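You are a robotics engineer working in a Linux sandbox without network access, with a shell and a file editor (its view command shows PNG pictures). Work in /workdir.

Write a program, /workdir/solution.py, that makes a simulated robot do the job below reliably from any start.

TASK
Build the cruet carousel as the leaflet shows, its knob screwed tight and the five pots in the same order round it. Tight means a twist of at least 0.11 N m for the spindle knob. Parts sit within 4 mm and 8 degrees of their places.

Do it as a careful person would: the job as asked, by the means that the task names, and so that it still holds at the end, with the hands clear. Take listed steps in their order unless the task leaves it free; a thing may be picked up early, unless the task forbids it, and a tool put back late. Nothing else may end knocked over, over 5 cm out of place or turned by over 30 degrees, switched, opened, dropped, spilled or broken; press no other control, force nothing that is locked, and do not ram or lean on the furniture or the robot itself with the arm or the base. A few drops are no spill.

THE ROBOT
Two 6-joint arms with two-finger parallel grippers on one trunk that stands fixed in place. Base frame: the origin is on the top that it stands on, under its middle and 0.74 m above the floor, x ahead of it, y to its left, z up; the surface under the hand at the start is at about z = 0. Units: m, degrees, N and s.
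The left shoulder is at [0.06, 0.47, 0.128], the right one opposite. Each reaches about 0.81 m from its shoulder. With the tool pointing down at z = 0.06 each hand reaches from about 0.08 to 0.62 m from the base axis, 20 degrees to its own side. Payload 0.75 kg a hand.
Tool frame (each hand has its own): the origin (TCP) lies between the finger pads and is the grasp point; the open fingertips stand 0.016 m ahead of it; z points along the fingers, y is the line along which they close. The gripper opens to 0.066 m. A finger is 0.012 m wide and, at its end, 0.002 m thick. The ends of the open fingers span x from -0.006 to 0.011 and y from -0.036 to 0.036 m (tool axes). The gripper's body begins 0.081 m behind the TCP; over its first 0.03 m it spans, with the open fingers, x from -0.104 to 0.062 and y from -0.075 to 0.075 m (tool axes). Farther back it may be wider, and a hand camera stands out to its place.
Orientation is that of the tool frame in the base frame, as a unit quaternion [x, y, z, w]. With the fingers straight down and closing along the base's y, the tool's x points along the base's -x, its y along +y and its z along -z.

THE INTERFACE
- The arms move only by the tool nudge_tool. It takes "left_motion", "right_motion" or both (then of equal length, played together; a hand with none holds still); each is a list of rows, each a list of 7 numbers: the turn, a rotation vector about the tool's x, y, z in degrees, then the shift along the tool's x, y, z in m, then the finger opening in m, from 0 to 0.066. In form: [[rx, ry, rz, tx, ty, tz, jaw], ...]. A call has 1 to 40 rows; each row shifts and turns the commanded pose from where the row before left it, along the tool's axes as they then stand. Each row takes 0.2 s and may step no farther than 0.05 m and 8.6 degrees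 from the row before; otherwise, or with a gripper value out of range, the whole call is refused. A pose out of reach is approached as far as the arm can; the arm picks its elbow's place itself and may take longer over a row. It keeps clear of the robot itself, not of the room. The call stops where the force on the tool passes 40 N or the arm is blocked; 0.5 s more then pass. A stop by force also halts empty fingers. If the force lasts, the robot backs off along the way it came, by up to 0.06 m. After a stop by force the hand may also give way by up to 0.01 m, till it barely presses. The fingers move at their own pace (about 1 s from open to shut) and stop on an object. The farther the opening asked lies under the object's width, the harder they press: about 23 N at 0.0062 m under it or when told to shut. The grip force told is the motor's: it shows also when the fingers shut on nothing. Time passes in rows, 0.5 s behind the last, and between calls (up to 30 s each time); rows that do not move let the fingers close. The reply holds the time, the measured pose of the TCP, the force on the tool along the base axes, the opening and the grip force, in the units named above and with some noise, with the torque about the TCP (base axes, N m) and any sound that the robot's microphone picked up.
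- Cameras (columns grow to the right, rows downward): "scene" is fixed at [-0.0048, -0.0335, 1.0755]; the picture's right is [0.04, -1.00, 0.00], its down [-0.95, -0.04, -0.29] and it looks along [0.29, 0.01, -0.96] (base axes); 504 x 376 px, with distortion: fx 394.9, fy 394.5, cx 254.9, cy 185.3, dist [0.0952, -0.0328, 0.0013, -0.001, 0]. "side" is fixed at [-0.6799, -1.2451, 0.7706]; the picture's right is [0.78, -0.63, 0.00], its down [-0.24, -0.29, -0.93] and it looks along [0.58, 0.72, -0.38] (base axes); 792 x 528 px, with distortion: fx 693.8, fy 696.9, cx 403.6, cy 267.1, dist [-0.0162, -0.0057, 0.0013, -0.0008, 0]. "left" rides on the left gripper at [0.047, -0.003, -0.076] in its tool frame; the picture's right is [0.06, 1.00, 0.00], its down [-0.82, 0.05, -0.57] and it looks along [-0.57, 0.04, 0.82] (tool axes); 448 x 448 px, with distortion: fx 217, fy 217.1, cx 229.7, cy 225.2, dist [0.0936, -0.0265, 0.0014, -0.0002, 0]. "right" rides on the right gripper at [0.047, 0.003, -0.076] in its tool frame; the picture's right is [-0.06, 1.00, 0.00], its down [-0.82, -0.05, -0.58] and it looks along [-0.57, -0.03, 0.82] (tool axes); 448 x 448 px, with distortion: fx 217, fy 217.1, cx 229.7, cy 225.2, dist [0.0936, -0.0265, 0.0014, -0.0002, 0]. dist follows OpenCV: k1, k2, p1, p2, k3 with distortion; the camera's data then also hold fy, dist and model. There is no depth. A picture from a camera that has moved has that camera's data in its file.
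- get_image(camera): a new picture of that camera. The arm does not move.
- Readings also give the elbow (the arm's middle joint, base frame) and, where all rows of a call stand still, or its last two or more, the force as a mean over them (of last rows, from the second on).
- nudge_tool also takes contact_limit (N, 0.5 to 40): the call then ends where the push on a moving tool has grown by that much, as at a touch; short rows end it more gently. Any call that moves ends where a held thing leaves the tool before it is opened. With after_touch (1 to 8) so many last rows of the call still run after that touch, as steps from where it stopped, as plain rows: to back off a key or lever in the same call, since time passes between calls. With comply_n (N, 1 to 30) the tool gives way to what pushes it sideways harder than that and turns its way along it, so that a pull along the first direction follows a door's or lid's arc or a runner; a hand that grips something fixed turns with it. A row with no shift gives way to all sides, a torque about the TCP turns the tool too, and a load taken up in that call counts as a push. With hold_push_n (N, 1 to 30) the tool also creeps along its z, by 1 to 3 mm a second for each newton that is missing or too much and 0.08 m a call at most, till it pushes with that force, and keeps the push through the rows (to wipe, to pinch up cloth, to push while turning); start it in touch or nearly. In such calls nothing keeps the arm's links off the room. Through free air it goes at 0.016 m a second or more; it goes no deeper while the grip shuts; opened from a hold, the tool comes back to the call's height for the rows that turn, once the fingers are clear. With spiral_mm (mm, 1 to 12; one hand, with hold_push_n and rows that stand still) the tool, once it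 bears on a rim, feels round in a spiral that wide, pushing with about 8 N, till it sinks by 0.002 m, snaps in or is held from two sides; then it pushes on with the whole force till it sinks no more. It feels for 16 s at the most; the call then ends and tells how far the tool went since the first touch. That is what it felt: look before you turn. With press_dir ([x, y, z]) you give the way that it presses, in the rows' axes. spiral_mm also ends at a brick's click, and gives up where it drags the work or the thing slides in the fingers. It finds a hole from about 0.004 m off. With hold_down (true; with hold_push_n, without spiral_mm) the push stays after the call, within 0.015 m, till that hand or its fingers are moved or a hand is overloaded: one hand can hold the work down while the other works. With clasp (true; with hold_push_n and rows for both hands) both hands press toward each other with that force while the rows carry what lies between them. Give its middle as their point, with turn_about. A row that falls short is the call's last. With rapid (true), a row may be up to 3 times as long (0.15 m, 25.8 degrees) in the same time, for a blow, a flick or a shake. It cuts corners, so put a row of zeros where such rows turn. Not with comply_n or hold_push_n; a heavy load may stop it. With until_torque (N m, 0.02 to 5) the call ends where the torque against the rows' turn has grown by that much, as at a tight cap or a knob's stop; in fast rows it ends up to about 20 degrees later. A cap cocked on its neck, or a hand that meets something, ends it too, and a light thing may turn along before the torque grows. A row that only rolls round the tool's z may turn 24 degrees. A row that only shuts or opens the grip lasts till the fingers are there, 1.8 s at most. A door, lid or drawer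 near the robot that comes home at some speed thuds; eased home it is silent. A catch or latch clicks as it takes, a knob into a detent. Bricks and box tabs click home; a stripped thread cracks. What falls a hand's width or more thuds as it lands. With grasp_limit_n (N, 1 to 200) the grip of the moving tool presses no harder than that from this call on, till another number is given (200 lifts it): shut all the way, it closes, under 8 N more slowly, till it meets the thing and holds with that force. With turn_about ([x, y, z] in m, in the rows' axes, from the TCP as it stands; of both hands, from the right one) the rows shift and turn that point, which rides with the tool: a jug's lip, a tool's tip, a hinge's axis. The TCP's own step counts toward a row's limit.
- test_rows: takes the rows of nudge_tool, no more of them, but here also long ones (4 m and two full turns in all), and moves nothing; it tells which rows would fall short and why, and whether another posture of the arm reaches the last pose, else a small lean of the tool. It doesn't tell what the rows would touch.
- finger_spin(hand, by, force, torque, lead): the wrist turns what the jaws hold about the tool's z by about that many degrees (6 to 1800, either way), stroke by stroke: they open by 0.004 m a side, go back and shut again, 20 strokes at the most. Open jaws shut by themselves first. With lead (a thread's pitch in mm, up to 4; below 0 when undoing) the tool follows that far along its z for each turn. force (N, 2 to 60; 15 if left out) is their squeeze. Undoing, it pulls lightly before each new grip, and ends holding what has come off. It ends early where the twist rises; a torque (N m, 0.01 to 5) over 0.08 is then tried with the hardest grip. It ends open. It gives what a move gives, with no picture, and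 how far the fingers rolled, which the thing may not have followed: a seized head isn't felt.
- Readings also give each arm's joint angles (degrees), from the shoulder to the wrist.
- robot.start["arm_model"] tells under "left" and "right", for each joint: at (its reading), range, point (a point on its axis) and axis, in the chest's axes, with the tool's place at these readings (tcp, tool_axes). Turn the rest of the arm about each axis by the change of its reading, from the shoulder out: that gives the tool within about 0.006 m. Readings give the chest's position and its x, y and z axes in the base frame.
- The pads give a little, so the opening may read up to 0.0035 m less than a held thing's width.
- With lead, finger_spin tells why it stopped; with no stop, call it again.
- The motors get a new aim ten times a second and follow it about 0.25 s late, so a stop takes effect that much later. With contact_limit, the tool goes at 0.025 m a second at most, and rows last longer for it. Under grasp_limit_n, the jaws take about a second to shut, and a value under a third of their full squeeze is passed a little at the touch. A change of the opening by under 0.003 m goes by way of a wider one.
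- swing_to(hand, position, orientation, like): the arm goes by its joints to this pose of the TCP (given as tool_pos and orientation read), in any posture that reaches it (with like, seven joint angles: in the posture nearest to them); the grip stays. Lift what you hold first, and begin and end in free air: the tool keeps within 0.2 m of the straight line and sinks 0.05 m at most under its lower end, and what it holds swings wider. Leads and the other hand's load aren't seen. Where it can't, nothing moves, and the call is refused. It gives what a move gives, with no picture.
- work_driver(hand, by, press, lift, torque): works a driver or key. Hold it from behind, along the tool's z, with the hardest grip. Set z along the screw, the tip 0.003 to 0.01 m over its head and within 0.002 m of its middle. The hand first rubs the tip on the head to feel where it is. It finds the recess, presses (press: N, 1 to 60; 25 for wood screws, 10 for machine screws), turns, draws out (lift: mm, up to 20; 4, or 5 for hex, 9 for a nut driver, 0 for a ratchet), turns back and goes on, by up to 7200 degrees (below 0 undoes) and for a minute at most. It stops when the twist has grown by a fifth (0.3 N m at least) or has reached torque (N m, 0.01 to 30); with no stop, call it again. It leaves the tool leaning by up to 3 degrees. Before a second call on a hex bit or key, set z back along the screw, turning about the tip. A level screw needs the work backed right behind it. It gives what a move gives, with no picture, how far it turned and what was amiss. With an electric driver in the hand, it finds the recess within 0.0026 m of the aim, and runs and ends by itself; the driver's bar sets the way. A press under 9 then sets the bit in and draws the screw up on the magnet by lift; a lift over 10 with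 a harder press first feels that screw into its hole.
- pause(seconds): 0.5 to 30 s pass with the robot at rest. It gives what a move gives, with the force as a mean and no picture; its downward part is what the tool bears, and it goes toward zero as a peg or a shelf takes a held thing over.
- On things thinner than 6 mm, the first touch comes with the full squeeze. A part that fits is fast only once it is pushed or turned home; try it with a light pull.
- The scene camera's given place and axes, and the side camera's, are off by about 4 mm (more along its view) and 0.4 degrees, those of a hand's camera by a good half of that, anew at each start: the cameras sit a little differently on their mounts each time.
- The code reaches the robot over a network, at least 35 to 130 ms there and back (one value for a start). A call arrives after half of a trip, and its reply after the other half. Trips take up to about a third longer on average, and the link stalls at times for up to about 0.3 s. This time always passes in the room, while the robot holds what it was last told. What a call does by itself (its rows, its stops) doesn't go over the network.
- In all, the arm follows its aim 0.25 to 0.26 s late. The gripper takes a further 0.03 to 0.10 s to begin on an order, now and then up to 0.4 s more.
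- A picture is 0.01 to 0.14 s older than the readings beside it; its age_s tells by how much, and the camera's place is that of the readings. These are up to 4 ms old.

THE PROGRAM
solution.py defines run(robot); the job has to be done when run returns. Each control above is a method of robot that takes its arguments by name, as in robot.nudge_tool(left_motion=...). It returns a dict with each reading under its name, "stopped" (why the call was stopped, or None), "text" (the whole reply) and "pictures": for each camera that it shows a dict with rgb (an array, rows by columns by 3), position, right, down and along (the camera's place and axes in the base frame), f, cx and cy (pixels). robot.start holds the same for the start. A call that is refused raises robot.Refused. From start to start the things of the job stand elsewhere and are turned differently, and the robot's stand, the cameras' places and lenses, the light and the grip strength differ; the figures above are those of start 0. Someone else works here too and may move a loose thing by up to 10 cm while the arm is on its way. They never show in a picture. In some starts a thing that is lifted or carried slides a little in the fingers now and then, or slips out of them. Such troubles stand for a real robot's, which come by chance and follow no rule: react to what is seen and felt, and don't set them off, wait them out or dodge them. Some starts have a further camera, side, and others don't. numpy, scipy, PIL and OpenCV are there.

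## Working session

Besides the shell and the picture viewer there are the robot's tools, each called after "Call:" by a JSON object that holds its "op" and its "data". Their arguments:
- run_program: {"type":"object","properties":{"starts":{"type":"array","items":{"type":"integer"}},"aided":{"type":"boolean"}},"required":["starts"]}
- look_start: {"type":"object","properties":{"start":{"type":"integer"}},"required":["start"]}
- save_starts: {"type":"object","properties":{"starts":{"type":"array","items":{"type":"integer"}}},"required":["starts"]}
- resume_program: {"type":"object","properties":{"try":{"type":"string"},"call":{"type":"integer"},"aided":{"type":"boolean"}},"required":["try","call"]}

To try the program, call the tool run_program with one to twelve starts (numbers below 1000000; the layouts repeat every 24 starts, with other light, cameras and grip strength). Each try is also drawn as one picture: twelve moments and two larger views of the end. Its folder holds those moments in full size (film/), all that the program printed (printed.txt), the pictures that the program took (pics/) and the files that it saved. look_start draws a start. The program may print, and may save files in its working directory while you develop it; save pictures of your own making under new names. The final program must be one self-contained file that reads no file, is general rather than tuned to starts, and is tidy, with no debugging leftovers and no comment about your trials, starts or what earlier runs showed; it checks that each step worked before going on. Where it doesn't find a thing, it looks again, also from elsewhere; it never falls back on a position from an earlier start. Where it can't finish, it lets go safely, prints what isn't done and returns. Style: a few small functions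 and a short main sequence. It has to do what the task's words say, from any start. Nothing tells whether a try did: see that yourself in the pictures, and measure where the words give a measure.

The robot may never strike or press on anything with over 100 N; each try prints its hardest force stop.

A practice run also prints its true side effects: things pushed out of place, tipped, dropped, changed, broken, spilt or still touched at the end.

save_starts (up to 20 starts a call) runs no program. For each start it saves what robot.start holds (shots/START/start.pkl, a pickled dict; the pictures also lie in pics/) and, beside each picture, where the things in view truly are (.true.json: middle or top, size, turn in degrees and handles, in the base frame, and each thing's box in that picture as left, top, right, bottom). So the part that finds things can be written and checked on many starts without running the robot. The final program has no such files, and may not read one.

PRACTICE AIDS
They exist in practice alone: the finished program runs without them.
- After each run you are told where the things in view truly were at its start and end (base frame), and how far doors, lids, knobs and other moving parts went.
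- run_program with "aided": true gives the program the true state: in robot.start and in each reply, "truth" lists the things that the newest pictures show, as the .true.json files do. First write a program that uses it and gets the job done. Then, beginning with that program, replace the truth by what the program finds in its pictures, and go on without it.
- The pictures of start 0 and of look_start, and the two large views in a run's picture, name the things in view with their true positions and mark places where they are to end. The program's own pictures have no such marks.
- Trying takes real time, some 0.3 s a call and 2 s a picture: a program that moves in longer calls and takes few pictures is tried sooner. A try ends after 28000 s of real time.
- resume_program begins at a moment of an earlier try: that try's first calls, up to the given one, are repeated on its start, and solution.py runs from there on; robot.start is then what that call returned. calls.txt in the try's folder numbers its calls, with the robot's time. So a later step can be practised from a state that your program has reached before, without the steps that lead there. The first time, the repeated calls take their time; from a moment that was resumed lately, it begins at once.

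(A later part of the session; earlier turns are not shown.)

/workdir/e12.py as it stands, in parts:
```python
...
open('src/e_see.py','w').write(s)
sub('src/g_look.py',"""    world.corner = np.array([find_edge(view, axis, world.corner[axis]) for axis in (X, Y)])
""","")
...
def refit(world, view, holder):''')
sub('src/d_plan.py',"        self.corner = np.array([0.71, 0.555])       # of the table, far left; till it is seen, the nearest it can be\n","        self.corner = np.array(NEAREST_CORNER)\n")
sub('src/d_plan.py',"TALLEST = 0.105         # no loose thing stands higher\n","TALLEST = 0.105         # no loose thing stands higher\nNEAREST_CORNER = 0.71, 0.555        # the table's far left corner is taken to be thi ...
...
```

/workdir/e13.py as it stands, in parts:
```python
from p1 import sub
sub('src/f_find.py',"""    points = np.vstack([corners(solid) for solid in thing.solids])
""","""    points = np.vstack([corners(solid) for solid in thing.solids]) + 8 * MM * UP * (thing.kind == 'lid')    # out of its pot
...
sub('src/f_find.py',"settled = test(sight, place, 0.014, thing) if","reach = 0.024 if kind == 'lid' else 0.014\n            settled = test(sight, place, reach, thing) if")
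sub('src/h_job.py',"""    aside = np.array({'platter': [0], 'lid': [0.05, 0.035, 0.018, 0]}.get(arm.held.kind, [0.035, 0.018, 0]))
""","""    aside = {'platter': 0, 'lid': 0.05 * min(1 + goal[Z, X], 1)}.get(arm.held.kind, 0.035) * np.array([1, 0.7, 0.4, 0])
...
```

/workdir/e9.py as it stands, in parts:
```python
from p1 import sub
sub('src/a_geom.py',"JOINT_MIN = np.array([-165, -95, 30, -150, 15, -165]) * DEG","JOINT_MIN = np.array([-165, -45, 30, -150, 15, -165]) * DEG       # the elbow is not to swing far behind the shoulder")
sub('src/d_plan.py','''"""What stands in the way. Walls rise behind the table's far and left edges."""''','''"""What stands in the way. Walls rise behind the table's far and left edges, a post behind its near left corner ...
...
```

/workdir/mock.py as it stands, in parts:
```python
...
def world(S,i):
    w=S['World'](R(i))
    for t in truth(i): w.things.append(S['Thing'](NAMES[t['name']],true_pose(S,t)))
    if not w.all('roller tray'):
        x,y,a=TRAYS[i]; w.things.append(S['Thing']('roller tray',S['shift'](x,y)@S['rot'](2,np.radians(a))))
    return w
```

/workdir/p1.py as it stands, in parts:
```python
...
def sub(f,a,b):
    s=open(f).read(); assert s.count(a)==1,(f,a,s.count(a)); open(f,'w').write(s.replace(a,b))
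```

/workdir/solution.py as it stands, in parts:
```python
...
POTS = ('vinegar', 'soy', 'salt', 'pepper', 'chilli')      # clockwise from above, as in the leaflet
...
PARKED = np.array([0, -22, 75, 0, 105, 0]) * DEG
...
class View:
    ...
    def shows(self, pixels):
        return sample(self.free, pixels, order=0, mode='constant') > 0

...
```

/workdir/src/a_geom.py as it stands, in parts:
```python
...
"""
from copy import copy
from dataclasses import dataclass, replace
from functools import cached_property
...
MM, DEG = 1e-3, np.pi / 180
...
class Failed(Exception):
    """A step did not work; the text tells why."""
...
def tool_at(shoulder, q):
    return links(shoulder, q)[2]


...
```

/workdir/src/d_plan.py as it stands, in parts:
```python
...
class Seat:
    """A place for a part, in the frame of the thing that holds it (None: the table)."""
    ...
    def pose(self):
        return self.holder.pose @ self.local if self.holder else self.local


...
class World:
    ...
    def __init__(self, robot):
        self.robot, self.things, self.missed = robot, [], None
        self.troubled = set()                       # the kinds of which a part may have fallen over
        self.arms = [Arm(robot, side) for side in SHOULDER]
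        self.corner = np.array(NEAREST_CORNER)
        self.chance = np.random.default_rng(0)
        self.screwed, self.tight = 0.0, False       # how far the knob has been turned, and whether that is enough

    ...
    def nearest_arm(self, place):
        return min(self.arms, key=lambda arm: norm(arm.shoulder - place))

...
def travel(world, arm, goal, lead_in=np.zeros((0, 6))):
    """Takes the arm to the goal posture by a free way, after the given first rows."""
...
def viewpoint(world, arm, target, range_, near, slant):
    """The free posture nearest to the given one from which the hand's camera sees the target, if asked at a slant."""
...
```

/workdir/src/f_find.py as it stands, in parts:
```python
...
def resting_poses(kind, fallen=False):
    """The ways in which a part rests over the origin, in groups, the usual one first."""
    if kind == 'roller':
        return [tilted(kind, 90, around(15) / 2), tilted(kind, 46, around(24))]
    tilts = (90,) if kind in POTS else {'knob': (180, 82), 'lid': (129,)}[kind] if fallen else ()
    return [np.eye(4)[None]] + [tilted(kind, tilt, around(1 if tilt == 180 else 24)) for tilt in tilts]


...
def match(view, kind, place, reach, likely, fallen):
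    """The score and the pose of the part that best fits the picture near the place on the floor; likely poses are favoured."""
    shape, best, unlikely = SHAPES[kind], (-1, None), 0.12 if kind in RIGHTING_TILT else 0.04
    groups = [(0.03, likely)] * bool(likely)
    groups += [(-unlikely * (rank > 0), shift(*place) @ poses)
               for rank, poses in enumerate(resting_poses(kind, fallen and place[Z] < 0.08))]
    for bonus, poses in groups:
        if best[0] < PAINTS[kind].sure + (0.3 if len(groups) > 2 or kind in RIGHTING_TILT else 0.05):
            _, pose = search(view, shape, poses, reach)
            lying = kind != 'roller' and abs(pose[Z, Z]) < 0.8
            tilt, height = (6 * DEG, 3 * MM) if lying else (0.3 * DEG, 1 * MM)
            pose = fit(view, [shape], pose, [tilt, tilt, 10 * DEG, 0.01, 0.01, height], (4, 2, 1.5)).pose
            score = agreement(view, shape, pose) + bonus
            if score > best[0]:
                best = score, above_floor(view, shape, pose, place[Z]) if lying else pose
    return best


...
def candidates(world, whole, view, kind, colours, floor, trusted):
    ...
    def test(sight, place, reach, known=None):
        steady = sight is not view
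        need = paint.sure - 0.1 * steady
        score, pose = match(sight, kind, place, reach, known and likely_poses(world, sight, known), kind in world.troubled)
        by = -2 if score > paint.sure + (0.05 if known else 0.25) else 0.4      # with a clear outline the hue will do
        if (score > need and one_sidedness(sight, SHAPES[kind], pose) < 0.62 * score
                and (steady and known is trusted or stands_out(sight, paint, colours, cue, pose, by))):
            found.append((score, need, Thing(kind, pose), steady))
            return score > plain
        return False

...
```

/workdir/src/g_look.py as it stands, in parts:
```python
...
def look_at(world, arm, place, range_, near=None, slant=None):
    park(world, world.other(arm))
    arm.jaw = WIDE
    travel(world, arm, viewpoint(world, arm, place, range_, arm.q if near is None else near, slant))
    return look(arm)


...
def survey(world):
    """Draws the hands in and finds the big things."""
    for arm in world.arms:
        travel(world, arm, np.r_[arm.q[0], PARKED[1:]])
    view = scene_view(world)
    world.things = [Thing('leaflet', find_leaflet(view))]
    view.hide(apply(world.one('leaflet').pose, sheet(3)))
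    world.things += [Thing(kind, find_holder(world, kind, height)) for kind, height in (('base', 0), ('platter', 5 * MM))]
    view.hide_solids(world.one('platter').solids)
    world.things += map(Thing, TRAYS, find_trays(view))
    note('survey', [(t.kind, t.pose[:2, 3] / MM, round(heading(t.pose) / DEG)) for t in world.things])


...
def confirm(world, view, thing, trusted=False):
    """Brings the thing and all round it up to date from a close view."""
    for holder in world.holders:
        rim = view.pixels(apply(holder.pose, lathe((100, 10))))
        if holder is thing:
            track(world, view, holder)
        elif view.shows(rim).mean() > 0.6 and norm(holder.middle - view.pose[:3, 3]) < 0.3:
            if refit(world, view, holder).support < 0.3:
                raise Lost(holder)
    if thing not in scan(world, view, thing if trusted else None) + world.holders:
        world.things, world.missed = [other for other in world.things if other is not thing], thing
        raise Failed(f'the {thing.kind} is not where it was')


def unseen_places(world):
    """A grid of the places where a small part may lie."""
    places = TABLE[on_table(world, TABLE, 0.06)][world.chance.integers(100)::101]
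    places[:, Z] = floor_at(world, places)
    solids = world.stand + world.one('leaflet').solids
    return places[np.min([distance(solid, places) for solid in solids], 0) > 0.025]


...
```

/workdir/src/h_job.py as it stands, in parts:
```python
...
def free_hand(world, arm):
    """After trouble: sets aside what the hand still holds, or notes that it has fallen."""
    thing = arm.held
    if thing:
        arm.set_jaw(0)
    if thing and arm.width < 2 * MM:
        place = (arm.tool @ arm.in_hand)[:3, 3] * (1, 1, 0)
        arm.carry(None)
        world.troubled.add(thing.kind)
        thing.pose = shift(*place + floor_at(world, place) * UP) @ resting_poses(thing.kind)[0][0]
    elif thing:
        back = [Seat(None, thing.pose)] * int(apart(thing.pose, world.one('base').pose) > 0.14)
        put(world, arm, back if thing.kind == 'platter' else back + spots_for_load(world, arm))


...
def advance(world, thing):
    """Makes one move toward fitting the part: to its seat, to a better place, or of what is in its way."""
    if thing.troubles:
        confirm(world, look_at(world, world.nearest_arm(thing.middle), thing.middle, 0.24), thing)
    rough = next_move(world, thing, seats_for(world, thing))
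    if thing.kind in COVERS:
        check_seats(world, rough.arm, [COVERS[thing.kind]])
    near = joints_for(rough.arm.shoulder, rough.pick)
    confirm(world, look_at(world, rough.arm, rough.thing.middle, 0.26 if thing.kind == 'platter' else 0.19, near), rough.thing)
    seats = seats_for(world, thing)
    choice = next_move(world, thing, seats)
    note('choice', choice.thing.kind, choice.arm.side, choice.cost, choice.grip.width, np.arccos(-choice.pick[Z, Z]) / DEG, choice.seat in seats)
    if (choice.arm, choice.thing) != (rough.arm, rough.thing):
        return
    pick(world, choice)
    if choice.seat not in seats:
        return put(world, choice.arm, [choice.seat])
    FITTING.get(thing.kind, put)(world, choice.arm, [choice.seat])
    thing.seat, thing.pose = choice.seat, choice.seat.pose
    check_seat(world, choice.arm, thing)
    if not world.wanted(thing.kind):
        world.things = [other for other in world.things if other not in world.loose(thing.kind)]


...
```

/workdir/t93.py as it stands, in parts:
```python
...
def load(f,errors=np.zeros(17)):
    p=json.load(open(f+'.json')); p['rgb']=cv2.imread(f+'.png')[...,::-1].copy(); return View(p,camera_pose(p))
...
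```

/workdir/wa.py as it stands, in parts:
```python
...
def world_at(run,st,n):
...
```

View /workdir/v/c.png

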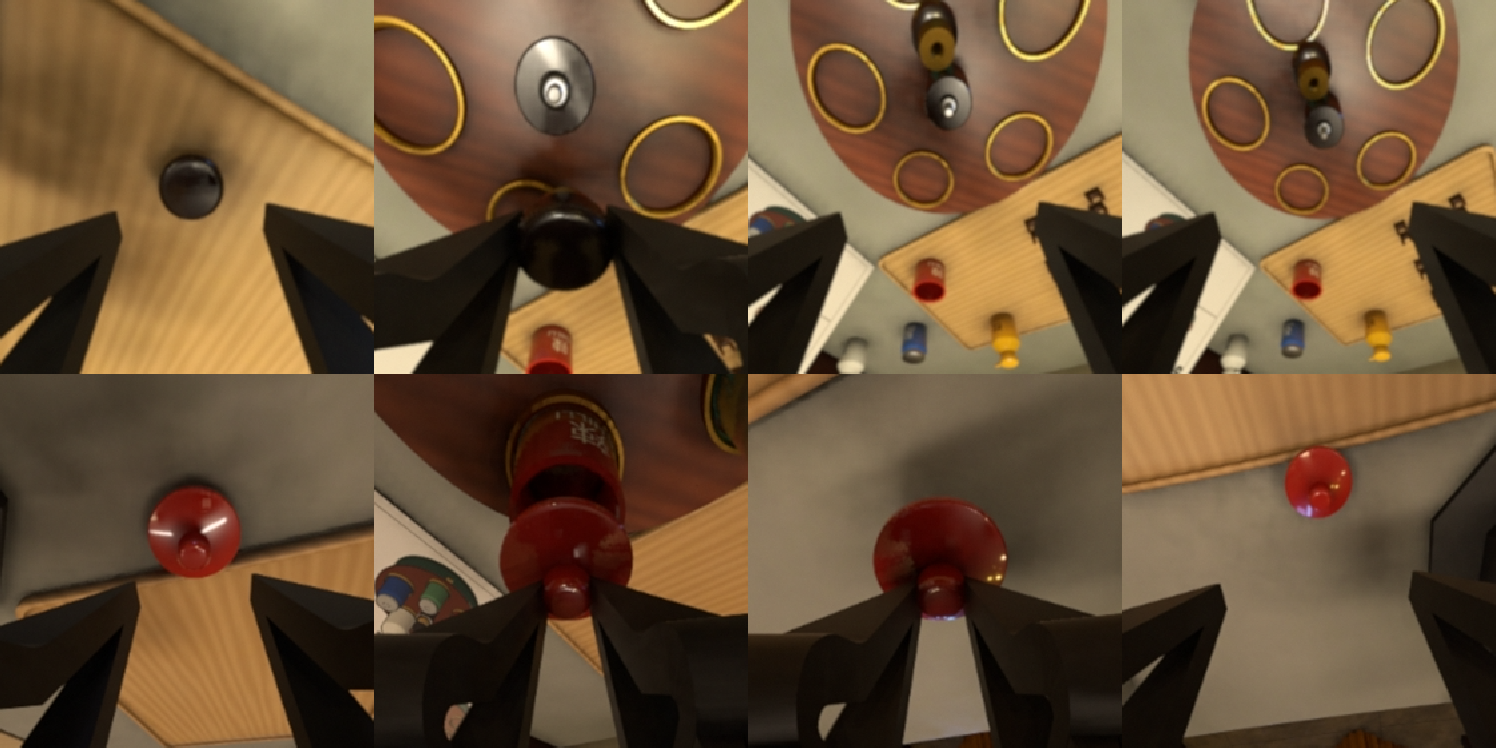

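```bash
cd /workdir && cat > e1.py <<'EOF'
from p1 import sub
sub('src/a_geom.py', "from copy import copy\n", "from contextlib import suppress\nfrom copy import copy\n")
sub('src/g_look.py', """        travel(world, arm, np.r_[arm.q[0], PARKED[1:]])
""", """        with suppress(Failed):      # by the wall the arm goes straight to its parking place
            travel(world, arm, np.r_[arm.q[0], PARKED[1:]])
""")
sub('src/d_plan.py', """        self.troubled = set()                       # the kinds of which a part may have fallen over
""", """        self.troubled = set()                       # the kinds of which a part may have fallen over
        self.elusive = set()                        # the kinds of which a part did not show where it was expected
""")
sub('src/g_look.py', """        raise Failed(f'the {thing.kind} is not where it was')
""", """        world.elusive.add(thing.kind)
        raise Failed(f'the {thing.kind} is not where it was')
""")
sub('src/g_look.py', """def unseen_places(world):""", '''def inspect(world, arm, thing, range_, near=None):
    """Confirms the thing from close by; a pot that has been missed before is viewed at a slant, so that its side shows."""
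    slant = world.chance.uniform(15, 35) * DEG if thing.kind in POTS and thing.kind in world.elusive else None
    confirm(world, look_at(world, arm, thing.middle, max(range_, 0.24) if slant else range_, near, slant), thing)


def unseen_places(world):''')
sub('src/h_job.py', "        confirm(world, look_at(world, world.nearest_arm(thing.middle), thing.middle, 0.24), thing)\n", "        inspect(world, world.nearest_arm(thing.middle), thing, 0.24)\n")
sub('src/h_job.py', "    confirm(world, look_at(world, rough.arm, rough.thing.middle, 0.26 if thing.kind == 'platter' else 0.19, near), rough.thing)\n", "    inspect(world, rough.arm, rough.thing, 0.26 if thing.kind == 'platter' else 0.19, near)\n")
sub('src/h_job.py', "back = [Seat(None, thing.pose)] *", "back = [Seat(None, thing.pose, 10)] *")
sub('src/f_find.py', "'lid': (129,)}", "'lid': (22, 129)}")
sub('src/f_find.py', "abs(pose[Z, Z]) < 0.8\n", "abs(pose[Z, Z]) < 0.94\n")
sub('src/f_find.py', """        by = -2 if score > paint.sure + (0.05 if known else 0.25) else 0.4      # with a clear outline the hue will do
""", """        clear = paint.sure + (0.25 if not known else -0.03 if kind == 'soy' else 0.05)      # white pales in the hand's shadow
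        by = -2 if score > clear else 0.4       # with a clear outline the hue will do
""")
EOF
python e1.py && python undefined.py && python final.py && python -c "import solution" && awk 'length>128' solution.py | wc -l; cp solution.py old/final_1708.py; cat > t94.py <<'EOF'
from t93 import *
w=world_at(37,'260',378); arm=w.arms[0]
for s in (15,25,35):
    q=viewpoint(w,arm,(0.205,0.504,0.03),0.24,arm.q,s*DEG); print(s,(tool_at(arm.shoulder,q)@arm.mount)[:3,3])
for n in (594,596):
    v=load('runs/038_start275/pics/%d_right'%n)
    for f in (False,True):
        sc,p=match(v,'lid',np.array([0.142,-0.288,0]),0.04,None,f); print(n,f,'%.2f'%sc,p[:3,3]/MM,p[:3,Z])
EOF
timeout 40 python t94.py
```

```text
unused ['_', 'fork', 'run']
2280 lines
0
15 [0.26 0.54 0.26]
25 [0.29 0.55 0.25]
35 [0.33 0.56 0.23]
594 False 0.59 [ 148.48 -289.96   -0.02] [0. 0. 1.]
594 True 0.65 [ 149.58 -289.65    6.83] [-0.41 -0.04  0.91]
596 False 0.56 [ 137.24 -290.16    0.12] [-0.  0.  1.]
596 True 0.67 [ 145.59 -289.97    6.35] [-0.39 -0.02  0.92]
```

Call:
{"op": "run_program", "data": {"starts": [299,308,294,297,288,290,291,293,298,303]}}

```text
start 299: the program ran to its end; ended at 804 s after 433 calls; force stops 0; side effects: none; picture: runs/040_start299/film.png
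truly, at the start (base frame, m): cruet stand base middle [0.329, 0.019, 0.051], turned -9.0 degrees; roller middle [0.203, 0.416, 0.017], turned -118.0 degrees; roller middle [0.541, 0.355, 0.012], turned -66.0 degrees; roller middle [0.432, 0.323, 0.017], turned -170.0 degrees; roller middle [0.533, 0.275, 0.012], turned 61.0 degrees; roller middle [0.079, 0.327, 0.012], turned 118.0 degrees; roller middle [0.113, 0.278, 0.012], turned 175.0 degrees; cruet platter middle [0.361, -0.275, 0.028], turned -90.0 degrees; soy cruet middle [0.458, 0.46, 0.043], turned 143.0 degrees; vinegar cruet middle [0.263, 0.339, 0.048], turned -16.0 degrees; salt shaker middle [0.426, 0.374, 0.037], turned 2.0 degrees; pepper shaker middle [0.35, 0.384, 0.037], turned 52.0 degrees; chilli pot middle [0.339, 0.213, 0.028], turned -142.0 degrees; chilli pot lid middle [0.134, -0.286, 0.016], turned 123.0 degrees; spindle knob middle [0.104, -0.041, 0.014], turned 145.0 degrees; platter tray middle [0.321, -0.275, 0.006], turned -90.0 degrees
truly, at the end (base frame, m): cruet stand base middle [0.327, 0.02, 0.051], turned -10.0 degrees; roller middle [0.301, 0.09, 0.032], turned 111.0 degrees; roller middle [0.254, 0.032, 0.032], turned 171.0 degrees; roller middle [0.353, -0.048, 0.032], turned -69.0 degrees; roller middle [0.28, -0.037, 0.032], turned -129.0 degrees; roller middle [0.374, 0.078, 0.032], turned -130.0 degrees; cruet platter middle [0.328, 0.021, 0.067], turned -43.0 degrees; soy cruet middle [0.318, -0.051, 0.093], turned 73.0 degrees; vinegar cruet middle [0.395, -0.01, 0.093], turned 9.0 degrees; salt shaker middle [0.256, 0.006, 0.082], turned -158.0 degrees; pepper shaker middle [0.292, 0.085, 0.082], turned 158.0 degrees; chilli pot middle [0.377, 0.075, 0.073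], turned -40.0 degrees; chilli pot lid middle [0.376, 0.075, 0.103], turned 180.0 degrees; spindle knob middle [0.327, 0.02, 0.105], turned 164.0 degrees
The carousel is built.

start 308: the program ran to its end; ended at 879 s after 510 calls; force stops 0; side effects: none; picture: runs/040_start308/film.png
truly, at the start (base frame, m): cruet stand base middle [0.227, 0.005, 0.051], turned 173.0 degrees; roller middle [0.35, 0.498, 0.012], turned 35.0 degrees; roller middle [0.326, 0.298, 0.017], turned 128.0 degrees; roller middle [0.262, 0.242, 0.017], turned -152.0 degrees; roller middle [0.472, 0.315, 0.017], turned -4.0 degrees; roller middle [0.046, 0.238, 0.012], turned -129.0 degrees; roller middle [0.327, 0.38, 0.017], turned 130.0 degrees; cruet platter middle [0.361, -0.275, 0.028], turned -90.0 degrees; soy cruet middle [0.205, 0.504, 0.043], turned -169.0 degrees; vinegar cruet middle [0.509, 0.409, 0.043], turned 134.0 degrees; salt shaker middle [0.4, 0.306, 0.037], turned -27.0 degrees; pepper shaker middle [0.606, 0.29, 0.032], turned 156.0 degrees; chilli pot middle [0.424, 0.076, 0.023], turned 154.0 degrees; chilli pot lid middle [0.194, -0.368, 0.019], turned 30.0 degrees; spindle knob middle [0.025, -0.209, 0.014], turned -45.0 degrees; platter tray middle [0.321, -0.275, 0.006], turned -90.0 degrees
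truly, at the end (base frame, m): cruet stand base middle [0.225, 0.004, 0.051], turned 174.0 degrees; roller middle [0.152, 0.012, 0.032], turned -6.0 degrees; roller middle [0.182, -0.056, 0.032], turned 55.0 degrees; roller middle [0.255, -0.062, 0.032], turned 114.0 degrees; roller middle [0.298, -0.003, 0.032], turned -6.0 degrees; roller middle [0.196, 0.071, 0.032], turned -66.0 degrees; roller middle [0.268, 0.064, 0.032], turned -126.0 degrees; cruet platter middle [0.225, 0.004, 0.067], turned -50.0 degrees; soy cruet middle [0.209, -0.068, 0.093], turned 29.0 degrees; vinegar cruet middle [0.289, -0.034, 0.093], turned 89.0 degrees; salt shaker middle [0.152, -0.002, 0.082], turned 177.0 degrees; pepper shaker middle [0.197, 0.072, 0.082], turned -14.0 degrees; chilli pot middle [0.281, 0.053, 0.073], turned -101.0 degrees; chilli pot lid middle [0.282, 0.053, 0.103], turned -65.0 degrees; spindle knob middle [0.225, 0.004, 0.105], turned -2.0 degrees
The carousel is built.

start 294: the program ran to its end; ended at 853 s after 471 calls; force stops 0; side effects: none; picture: runs/040_start294/film.png
truly, at the start (base frame, m): cruet stand base middle [0.288, -0.025, 0.051], turned -87.0 degrees; roller middle [0.343, 0.457, 0.012], turned 38.0 degrees; roller middle [0.101, 0.027, 0.012], turned -71.0 degrees; roller middle [0.455, 0.086, 0.012], turned -131.0 degrees; roller middle [0.413, 0.436, 0.012], turned -176.0 degrees; roller middle [0.177, 0.195, 0.017], turned 112.0 degrees; roller middle [0.028, 0.196, 0.012], turned 43.0 degrees; cruet platter middle [0.361, -0.325, 0.028], turned -90.0 degrees; soy cruet middle [0.661, 0.257, 0.043], turned -174.0 degrees; vinegar cruet middle [0.391, 0.329, 0.048], turned 8.0 degrees; salt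 shaker middle [0.537, 0.278, 0.032], turned -5.0 degrees; pepper shaker middle [0.249, 0.292, 0.037], turned -136.0 degrees; chilli pot middle [0.428, 0.16, 0.028], turned 118.0 degrees; chilli pot lid middle [0.091, -0.265, 0.014], turned 26.0 degrees; spindle knob middle [0.203, -0.366, 0.019], turned -17.0 degrees; roller tray middle [0.321, 0.245, 0.013], turned -90.0 degrees
truly, at the end (base frame, m): cruet stand base middle [0.287, -0.027, 0.051], turned -86.0 degrees; roller middle [0.292, -0.101, 0.032], turned -86.0 degrees; roller middle [0.352, -0.06, 0.032], turned 154.0 degrees; roller middle [0.22, 0.005, 0.032], turned -26.0 degrees; roller middle [0.226, -0.068, 0.032], turned 34.0 degrees; roller middle [0.348, 0.013, 0.032], turned -146.0 degrees; cruet platter middle [0.287, -0.027, 0.067], turned -47.0 degrees; soy cruet middle [0.272, -0.098, 0.093], turned 127.0 degrees; vinegar cruet middle [0.353, -0.064, 0.093], turned -19.0 degrees; salt shaker middle [0.213, -0.037, 0.082], turned -179.0 degrees; pepper shaker middle [0.255, 0.04, 0.082], turned -67.0 degrees; chilli pot middle [0.341, 0.024, 0.073], turned -153.0 degrees; chilli pot lid middle [0.341, 0.023, 0.103], turned 56.0 degrees; spindle knob middle [0.287, -0.027, 0.105], turned 5.0 degrees; platter tray middle [0.321, -0.325, 0.006], turned -90.0 degrees
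The carousel is built.

start 297: the program ran to its end; ended at 885 s after 460 calls; force stops 0; side effects: none; picture: runs/040_start297/film.png
truly, at the start (base frame, m): cruet stand base middle [0.238, 0.033, 0.051], turned 92.0 degrees; roller middle [0.534, 0.385, 0.012], turned -103.0 degrees; roller middle [0.377, 0.313, 0.017], turned -103.0 degrees; roller middle [0.269, 0.49, 0.012], turned 6.0 degrees; roller middle [0.226, 0.351, 0.017], turned -63.0 degrees; roller middle [0.028, 0.181, 0.012], turned 140.0 degrees; roller middle [0.366, 0.189, 0.017], turned -48.0 degrees; cruet platter middle [0.361, -0.275, 0.028], turned -90.0 degrees; soy cruet middle [0.325, 0.381, 0.048], turned 137.0 degrees; vinegar cruet middle [0.38, 0.489, 0.043], turned -15.0 degrees; salt shaker middle [0.431, 0.389, 0.037], turned 4.0 degrees; pepper shaker middle [0.583, 0.279, 0.032], turned -39.0 degrees; chilli pot middle [0.391, -0.031, 0.023], turned -56.0 degrees; chilli pot lid middle [0.047, -0.185, 0.014], turned 5.0 degrees; spindle knob middle [0.263, -0.113, 0.014], turned 30.0 degrees; cruet carousel leaflet middle [0.602, -0.013, 0.133], turned -88.0 degrees
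truly, at the end (base frame, m): cruet stand base middle [0.235, 0.039, 0.051], turned 87.0 degrees; roller middle [0.3, 0.073, 0.032], turned -153.0 degrees; roller middle [0.173, 0.078, 0.032], turned 147.0 degrees; roller middle [0.238, 0.112, 0.032], turned 88.0 degrees; roller middle [0.231, -0.035, 0.032], turned -93.0 degrees; roller middle [0.168, 0.004, 0.032], turned 27.0 degrees; roller middle [0.297, -0.001, 0.032], turned -33.0 degrees; cruet platter middle [0.235, 0.039, 0.067], turned -36.0 degrees; soy cruet middle [0.236, -0.035, 0.093], turned 47.0 degrees; vinegar cruet middle [0.306, 0.015, 0.093], turned -47.0 degrees; salt shaker middle [0.165, 0.016, 0.082], turned -158.0 degrees; pepper shaker middle [0.191, 0.099, 0.082], turned 150.0 degrees; chilli pot middle [0.278, 0.099, 0.073], turned 26.0 degrees; chilli pot lid middle [0.277, 0.099, 0.103], turned -54.0 degrees; spindle knob middle [0.235, 0.039, 0.105], turned 14.0 degrees
The carousel is built.

start 288: the program ran to its end; ended at 819 s after 433 calls; force stops 0; side effects: none; picture: runs/040_start288/film.png
truly, at the start (base frame, m): cruet stand base middle [0.29, -0.037, 0.051], turned -93.0 degrees; roller middle [0.093, 0.25, 0.012], turned -102.0 degrees; roller middle [0.448, 0.191, 0.017], turned 45.0 degrees; roller middle [0.44, 0.326, 0.017], turned -90.0 degrees; roller middle [0.391, 0.155, 0.017], turned -55.0 degrees; roller middle [0.544, 0.195, 0.012], turned 6.0 degrees; roller middle [0.45, 0.011, 0.012], turned 167.0 degrees; cruet platter middle [0.361, -0.325, 0.028], turned -90.0 degrees; soy cruet middle [0.556, 0.274, 0.043], turned 97.0 degrees; vinegar cruet middle [0.36, 0.269, 0.048], turned 161.0 degrees; salt shaker middle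 [0.06, 0.155, 0.032], turned -53.0 degrees; pepper shaker middle [0.386, 0.448, 0.032], turned -172.0 degrees; chilli pot middle [0.062, 0.33, 0.023], turned -141.0 degrees; chilli pot lid middle [0.086, -0.194, 0.014], turned 171.0 degrees; spindle knob middle [0.084, -0.061, 0.014], turned -60.0 degrees; roller tray middle [0.321, 0.245, 0.013], turned -90.0 degrees
truly, at the end (base frame, m): cruet stand base middle [0.284, -0.034, 0.051], turned -96.0 degrees; roller middle [0.276, -0.108, 0.032], turned 83.0 degrees; roller middle [0.224, 0.009, 0.032], turned 144.0 degrees; roller middle [0.291, 0.039, 0.032], turned 84.0 degrees; roller middle [0.352, -0.004, 0.032], turned 24.0 degrees; roller middle [0.344, -0.077, 0.032], turned -35.0 degrees; roller middle [0.217, -0.064, 0.032], turned -156.0 degrees; cruet platter middle [0.284, -0.034, 0.067], turned -65.0 degrees; soy cruet middle [0.249, -0.097, 0.093], turned 20.0 degrees; vinegar cruet middle [0.334, -0.087, 0.093], turned 131.0 degrees; salt shaker middle [0.211, -0.021, 0.082], turned -169.0 degrees; pepper shaker middle [0.275, 0.039, 0.082], turned -88.0 degrees; chilli pot middle [0.351, -0.003, 0.073], turned -14.0 degrees; chilli pot lid middle [0.35, -0.003, 0.103], turned 138.0 degrees; spindle knob middle [0.284, -0.034, 0.105], turned -24.0 degrees; platter tray middle [0.321, -0.325, 0.006], turned -90.0 degrees
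The carousel is built.

start 290: the program ran to its end; ended at 771 s after 407 calls; force stops 0; side effects: none; picture: runs/040_start290/film.png
truly, at the start (base frame, m): cruet stand base middle [0.3, -0.052, 0.051], turned -90.0 degrees; roller middle [0.095, 0.266, 0.012], turned 101.0 degrees; roller middle [0.369, 0.202, 0.017], turned 94.0 degrees; roller middle [0.186, 0.273, 0.017], turned 130.0 degrees; roller middle [0.269, 0.373, 0.017], turned 84.0 degrees; roller middle [0.279, 0.131, 0.017], turned 114.0 degrees; roller middle [0.456, 0.026, 0.012], turned 158.0 degrees; cruet platter middle [0.361, -0.325, 0.028], turned -90.0 degrees; soy cruet middle [0.368, 0.302, 0.048], turned 25.0 degrees; vinegar cruet middle [0.253, 0.433, 0.043], turned 84.0 degrees; salt shaker middle [0.429, 0.187, 0.037], turned 37.0 degrees; pepper shaker middle [0.619, 0.268, 0.032], turned 166.0 degrees; chilli pot middle [0.124, -0.007, 0.023], turned 51.0 degrees; chilli pot lid middle [0.114, -0.189, 0.014], turned 2.0 degrees; spindle knob middle [0.11, -0.118, 0.014], turned -67.0 degrees; cruet carousel leaflet middle [0.6, -0.042, 0.133], turned -91.0 degrees
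truly, at the end (base frame, m): cruet stand base middle [0.302, -0.054, 0.051], turned -93.0 degrees; roller middle [0.305, 0.02, 0.032], turned -93.0 degrees; roller middle [0.24, -0.015, 0.032], turned 147.0 degrees; roller middle [0.299, -0.128, 0.032], turned -93.0 degrees; roller middle [0.364, -0.093, 0.032], turned 147.0 degrees; roller middle [0.235, -0.088, 0.032], turned 28.0 degrees; roller middle [0.367, -0.02, 0.032], turned 28.0 degrees; cruet platter middle [0.301, -0.054, 0.067], turned -62.0 degrees; soy cruet middle [0.269, -0.12, 0.093], turned -27.0 degrees; vinegar cruet middle [0.355, -0.108, 0.093], turned -46.0 degrees; salt shaker middle [0.229, -0.043, 0.082], turned -128.0 degrees; pepper shaker middle [0.29, 0.018, 0.082], turned -95.0 degrees; chilli pot middle [0.366, -0.02, 0.073], turned 63.0 degrees; chilli pot lid middle [0.366, -0.021, 0.103], turned -34.0 degrees; spindle knob middle [0.302, -0.054, 0.105], turned -100.0 degrees; platter tray middle [0.321, -0.325, 0.006], turned -90.0 degrees
The carousel is built.

start 291: the program ran to its end; ended at 747 s after 410 calls; force stops 0; side effects: none; picture: runs/040_start291/film.png
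truly, at the start (base frame, m): cruet stand base middle [0.365, 0.047, 0.051], turned -92.0 degrees; roller middle [0.079, 0.346, 0.012], turned 157.0 degrees; roller middle [0.324, 0.234, 0.017], turned 122.0 degrees; roller middle [0.169, 0.026, 0.012], turned 150.0 degrees; roller middle [0.25, 0.303, 0.017], turned 156.0 degrees; roller middle [0.111, 0.028, 0.012], turned -174.0 degrees; roller middle [0.162, 0.278, 0.012], turned 165.0 degrees; cruet platter middle [0.411, -0.225, 0.028], turned -90.0 degrees; soy cruet middle [0.415, 0.538, 0.043], turned 123.0 degrees; vinegar cruet middle [0.571, 0.334, 0.043], turned -132.0 degrees; salt shaker middle [0.473, 0.255, 0.037], turned 85.0 degrees; pepper shaker middle [0.358, 0.44, 0.037], turned -100.0 degrees; chilli pot middle [0.476, 0.356, 0.028], turned -50.0 degrees; chilli pot lid middle [0.177, -0.122, 0.014], turned -86.0 degrees; spindle knob middle [0.113, -0.102, 0.014], turned 32.0 degrees; roller tray middle [0.371, 0.345, 0.013], turned -90.0 degrees
truly, at the end (base frame, m): cruet stand base middle [0.356, 0.05, 0.051], turned -100.0 degrees; roller middle [0.3, 0.098, 0.032], turned -40.0 degrees; roller middle [0.287, 0.025, 0.032], turned 20.0 degrees; roller middle [0.343, -0.023, 0.032], turned -100.0 degrees; roller middle [0.369, 0.122, 0.032], turned 80.0 degrees; roller middle [0.425, 0.075, 0.032], turned -160.0 degrees; roller middle [0.413, 0.002, 0.032], turned -40.0 degrees; cruet platter middle [0.356, 0.05, 0.067], turned -62.0 degrees; soy cruet middle [0.324, -0.017, 0.093], turned -23.0 degrees; vinegar cruet middle [0.408, -0.001, 0.093], turned -163.0 degrees; salt shaker middle [0.283, 0.061, 0.082], turned -91.0 degrees; pepper shaker middle [0.342, 0.122, 0.082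], turned -16.0 degrees; chilli pot middle [0.42, 0.085, 0.073], turned 11.0 degrees; chilli pot lid middle [0.419, 0.085, 0.103], turned 6.0 degrees; spindle knob middle [0.356, 0.05, 0.105], turned 44.0 degrees; roller tray middle [0.371, 0.345, 0.013], turned -90.0 degrees
The carousel is built.

start 293: the program ran to its end; ended at 746 s after 408 calls; force stops 0; side effects: none; picture: runs/040_start293/film.png
truly, at the start (base frame, m): cruet stand base middle [0.318, -0.013, 0.051], turned -90.0 degrees; roller middle [0.597, 0.234, 0.012], turned 73.0 degrees; roller middle [0.252, 0.198, 0.017], turned 144.0 degrees; roller middle [0.128, 0.074, 0.012], turned -113.0 degrees; roller middle [0.432, 0.119, 0.012], turned -173.0 degrees; roller middle [0.475, 0.457, 0.012], turned -31.0 degrees; roller middle [0.181, -0.044, 0.012], turned 106.0 degrees; cruet platter middle [0.361, -0.275, 0.028], turned -90.0 degrees; soy cruet middle [0.243, 0.334, 0.048], turned -42.0 degrees; vinegar cruet middle [0.422, 0.23, 0.048], turned 84.0 degrees; salt shaker middle [0.305, 0.51, 0.032], turned -7.0 degrees; pepper shaker middle [-0.016, 0.272, 0.032], turned 107.0 degrees; chilli pot middle [0.319, 0.272, 0.028], turned 101.0 degrees; chilli pot lid middle [0.115, -0.127, 0.014], turned 118.0 degrees; spindle knob middle [0.192, -0.317, 0.019], turned -151.0 degrees; roller tray middle [0.321, 0.295, 0.013], turned -90.0 degrees
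truly, at the end (base frame, m): cruet stand base middle [0.319, -0.016, 0.051], turned -96.0 degrees; roller middle [0.327, 0.057, 0.032], turned 84.0 degrees; roller middle [0.312, -0.089, 0.032], turned 84.0 degrees; roller middle [0.252, -0.045, 0.032], turned 24.0 degrees; roller middle [0.26, 0.028, 0.032], turned 144.0 degrees; roller middle [0.379, -0.059, 0.032], turned -36.0 degrees; cruet platter middle [0.32, -0.016, 0.067], turned -55.0 degrees; soy cruet middle [0.297, -0.087, 0.093], turned -31.0 degrees; vinegar cruet middle [0.379, -0.059, 0.093], turned 59.0 degrees; salt shaker middle [0.246, -0.015, 0.082], turned 145.0 degrees; pepper shaker middle [0.297, 0.054, 0.082], turned -75.0 degrees; chilli pot middle [0.38, 0.026, 0.073], turned -161.0 degrees; chilli pot lid middle [0.38, 0.025, 0.103], turned -153.0 degrees; spindle knob middle [0.319, -0.016, 0.105], turned -114.0 degrees
The carousel is built.

start 298: the program ran to its end; ended at 742 s after 363 calls; force stops 0; side effects: none; picture: runs/040_start298/film.png
truly, at the start (base frame, m): cruet stand base middle [0.308, 0.01, 0.051], turned -90.0 degrees; roller middle [0.173, 0.259, 0.017], turned 135.0 degrees; roller middle [0.373, 0.485, 0.012], turned -46.0 degrees; roller middle [0.16, 0.015, 0.012], turned 90.0 degrees; roller middle [0.467, 0.421, 0.017], turned 115.0 degrees; roller middle [0.446, 0.095, 0.012], turned -44.0 degrees; roller middle [0.432, 0.314, 0.017], turned 48.0 degrees; cruet platter middle [0.333, -0.31, 0.028], turned -88.0 degrees; soy cruet middle [0.639, 0.255, 0.043], turned -162.0 degrees; vinegar cruet middle [0.345, 0.314, 0.048], turned -85.0 degrees; salt shaker middle [0.353, 0.192, 0.037], turned -29.0 degrees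; pepper shaker middle [0.103, 0.171, 0.032], turned 179.0 degrees; chilli pot middle [0.085, 0.338, 0.023], turned -134.0 degrees; chilli pot lid middle [0.184, -0.281, 0.019], turned 91.0 degrees; spindle knob middle [0.119, -0.123, 0.014], turned -42.0 degrees; platter tray middle [0.293, -0.311, 0.006], turned -88.0 degrees
truly, at the end (base frame, m): cruet stand base middle [0.307, 0.011, 0.051], turned -91.0 degrees; roller middle [0.306, -0.063, 0.032], turned 89.0 degrees; roller middle [0.371, -0.027, 0.032], turned -31.0 degrees; roller middle [0.372, 0.047, 0.032], turned 29.0 degrees; roller middle [0.243, -0.026, 0.032], turned -151.0 degrees; roller middle [0.308, 0.085, 0.032], turned 89.0 degrees; cruet platter middle [0.307, 0.011, 0.067], turned -53.0 degrees; soy cruet middle [0.285, -0.059, 0.093], turned 145.0 degrees; vinegar cruet middle [0.368, -0.033, 0.093], turned -102.0 degrees; salt shaker middle [0.233, 0.009, 0.082], turned -174.0 degrees; pepper shaker middle [0.283, 0.08, 0.082], turned -14.0 degrees; chilli pot middle [0.366, 0.055, 0.073], turned -55.0 degrees; chilli pot lid middle [0.366, 0.056, 0.103], turned 138.0 degrees; spindle knob middle [0.307, 0.011, 0.105], turned -109.0 degrees; platter tray middle [0.293, -0.311, 0.006], turned -88.0 degrees
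The carousel is built.

start 303: the program ran to its end; ended at 761 s after 400 calls; force stops 0; side effects: none; picture: runs/040_start303/film.png
truly, at the start (base frame, m): cruet stand base middle [0.343, 0.029, 0.051], turned -87.0 degrees; roller middle [0.026, 0.207, 0.012], turned 116.0 degrees; roller middle [0.169, -0.053, 0.012], turned -176.0 degrees; roller middle [0.379, 0.395, 0.017], turned 10.0 degrees; roller middle [0.181, 0.344, 0.017], turned -140.0 degrees; roller middle [0.309, 0.476, 0.012], turned -8.0 degrees; roller middle [0.366, 0.222, 0.017], turned -41.0 degrees; cruet platter middle [0.351, -0.238, 0.028], turned -89.0 degrees; soy cruet middle [0.278, 0.459, 0.043], turned 95.0 degrees; vinegar cruet middle [0.266, 0.338, 0.048], turned 120.0 degrees; salt shaker middle [0.397, 0.507, 0.032], turned 35.0 degrees; pepper shaker middle [0.074, 0.338, 0.032], turned -178.0 degrees; chilli pot middle [0.345, 0.322, 0.028], turned -82.0 degrees; chilli pot lid middle [0.147, 0.014, 0.014], turned 133.0 degrees; spindle knob middle [0.178, -0.216, 0.019], turned 167.0 degrees; roller tray middle [0.321, 0.295, 0.013], turned -90.0 degrees
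truly, at the end (base frame, m): cruet stand base middle [0.342, 0.029, 0.051], turned -87.0 degrees; roller middle [0.277, 0.063, 0.032], turned -27.0 degrees; roller middle [0.339, 0.103, 0.032], turned -88.0 degrees; roller middle [0.408, -0.005, 0.032], turned 153.0 degrees; roller middle [0.28, -0.01, 0.032], turned -147.0 degrees; cruet platter middle [0.342, 0.029, 0.067], turned -81.0 degrees; soy cruet middle [0.375, -0.036, 0.093], turned 122.0 degrees; vinegar cruet middle [0.413, 0.042, 0.093], turned 176.0 degrees; salt shaker middle [0.289, -0.024, 0.082], turned 151.0 degrees; pepper shaker middle [0.276, 0.063, 0.082], turned 65.0 degrees; chilli pot middle [0.352, 0.102, 0.073], turned 49.0 degrees; chilli pot lid middle [0.352, 0.103, 0.103], turned -90.0 degrees; spindle knob middle [0.342, 0.029, 0.105], turned -163.0 degrees
The carousel is built.
```

```bash
cd /workdir && cmp solution.py old/final_1708.py && echo same && python -m py_compile solution.py && echo compiles && wc -l solution.py && grep -nE "open\(|imread|np\.load|pickle|truth|imwrite|\.save\(" solution.py; grep -nE "^(import|from) " solution.py; ls -d runs/040_start*
```

```text
same
compiles
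2280 solution.py
6:from contextlib import suppress
7:from copy import copy
8:from dataclasses import dataclass, replace
9:from functools import cached_property
10:from itertools import product
12:import cv2
13:import numpy as np
14:from scipy.ndimage import gaussian_filter1d, map_coordinates
15:from scipy.optimize import least_squares
16:from scipy.spatial.transform import Rotation
runs/040_start288
runs/040_start290
runs/040_start291
runs/040_start293
runs/040_start294
runs/040_start297
runs/040_start298
runs/040_start299
runs/040_start303
runs/040_start308
```

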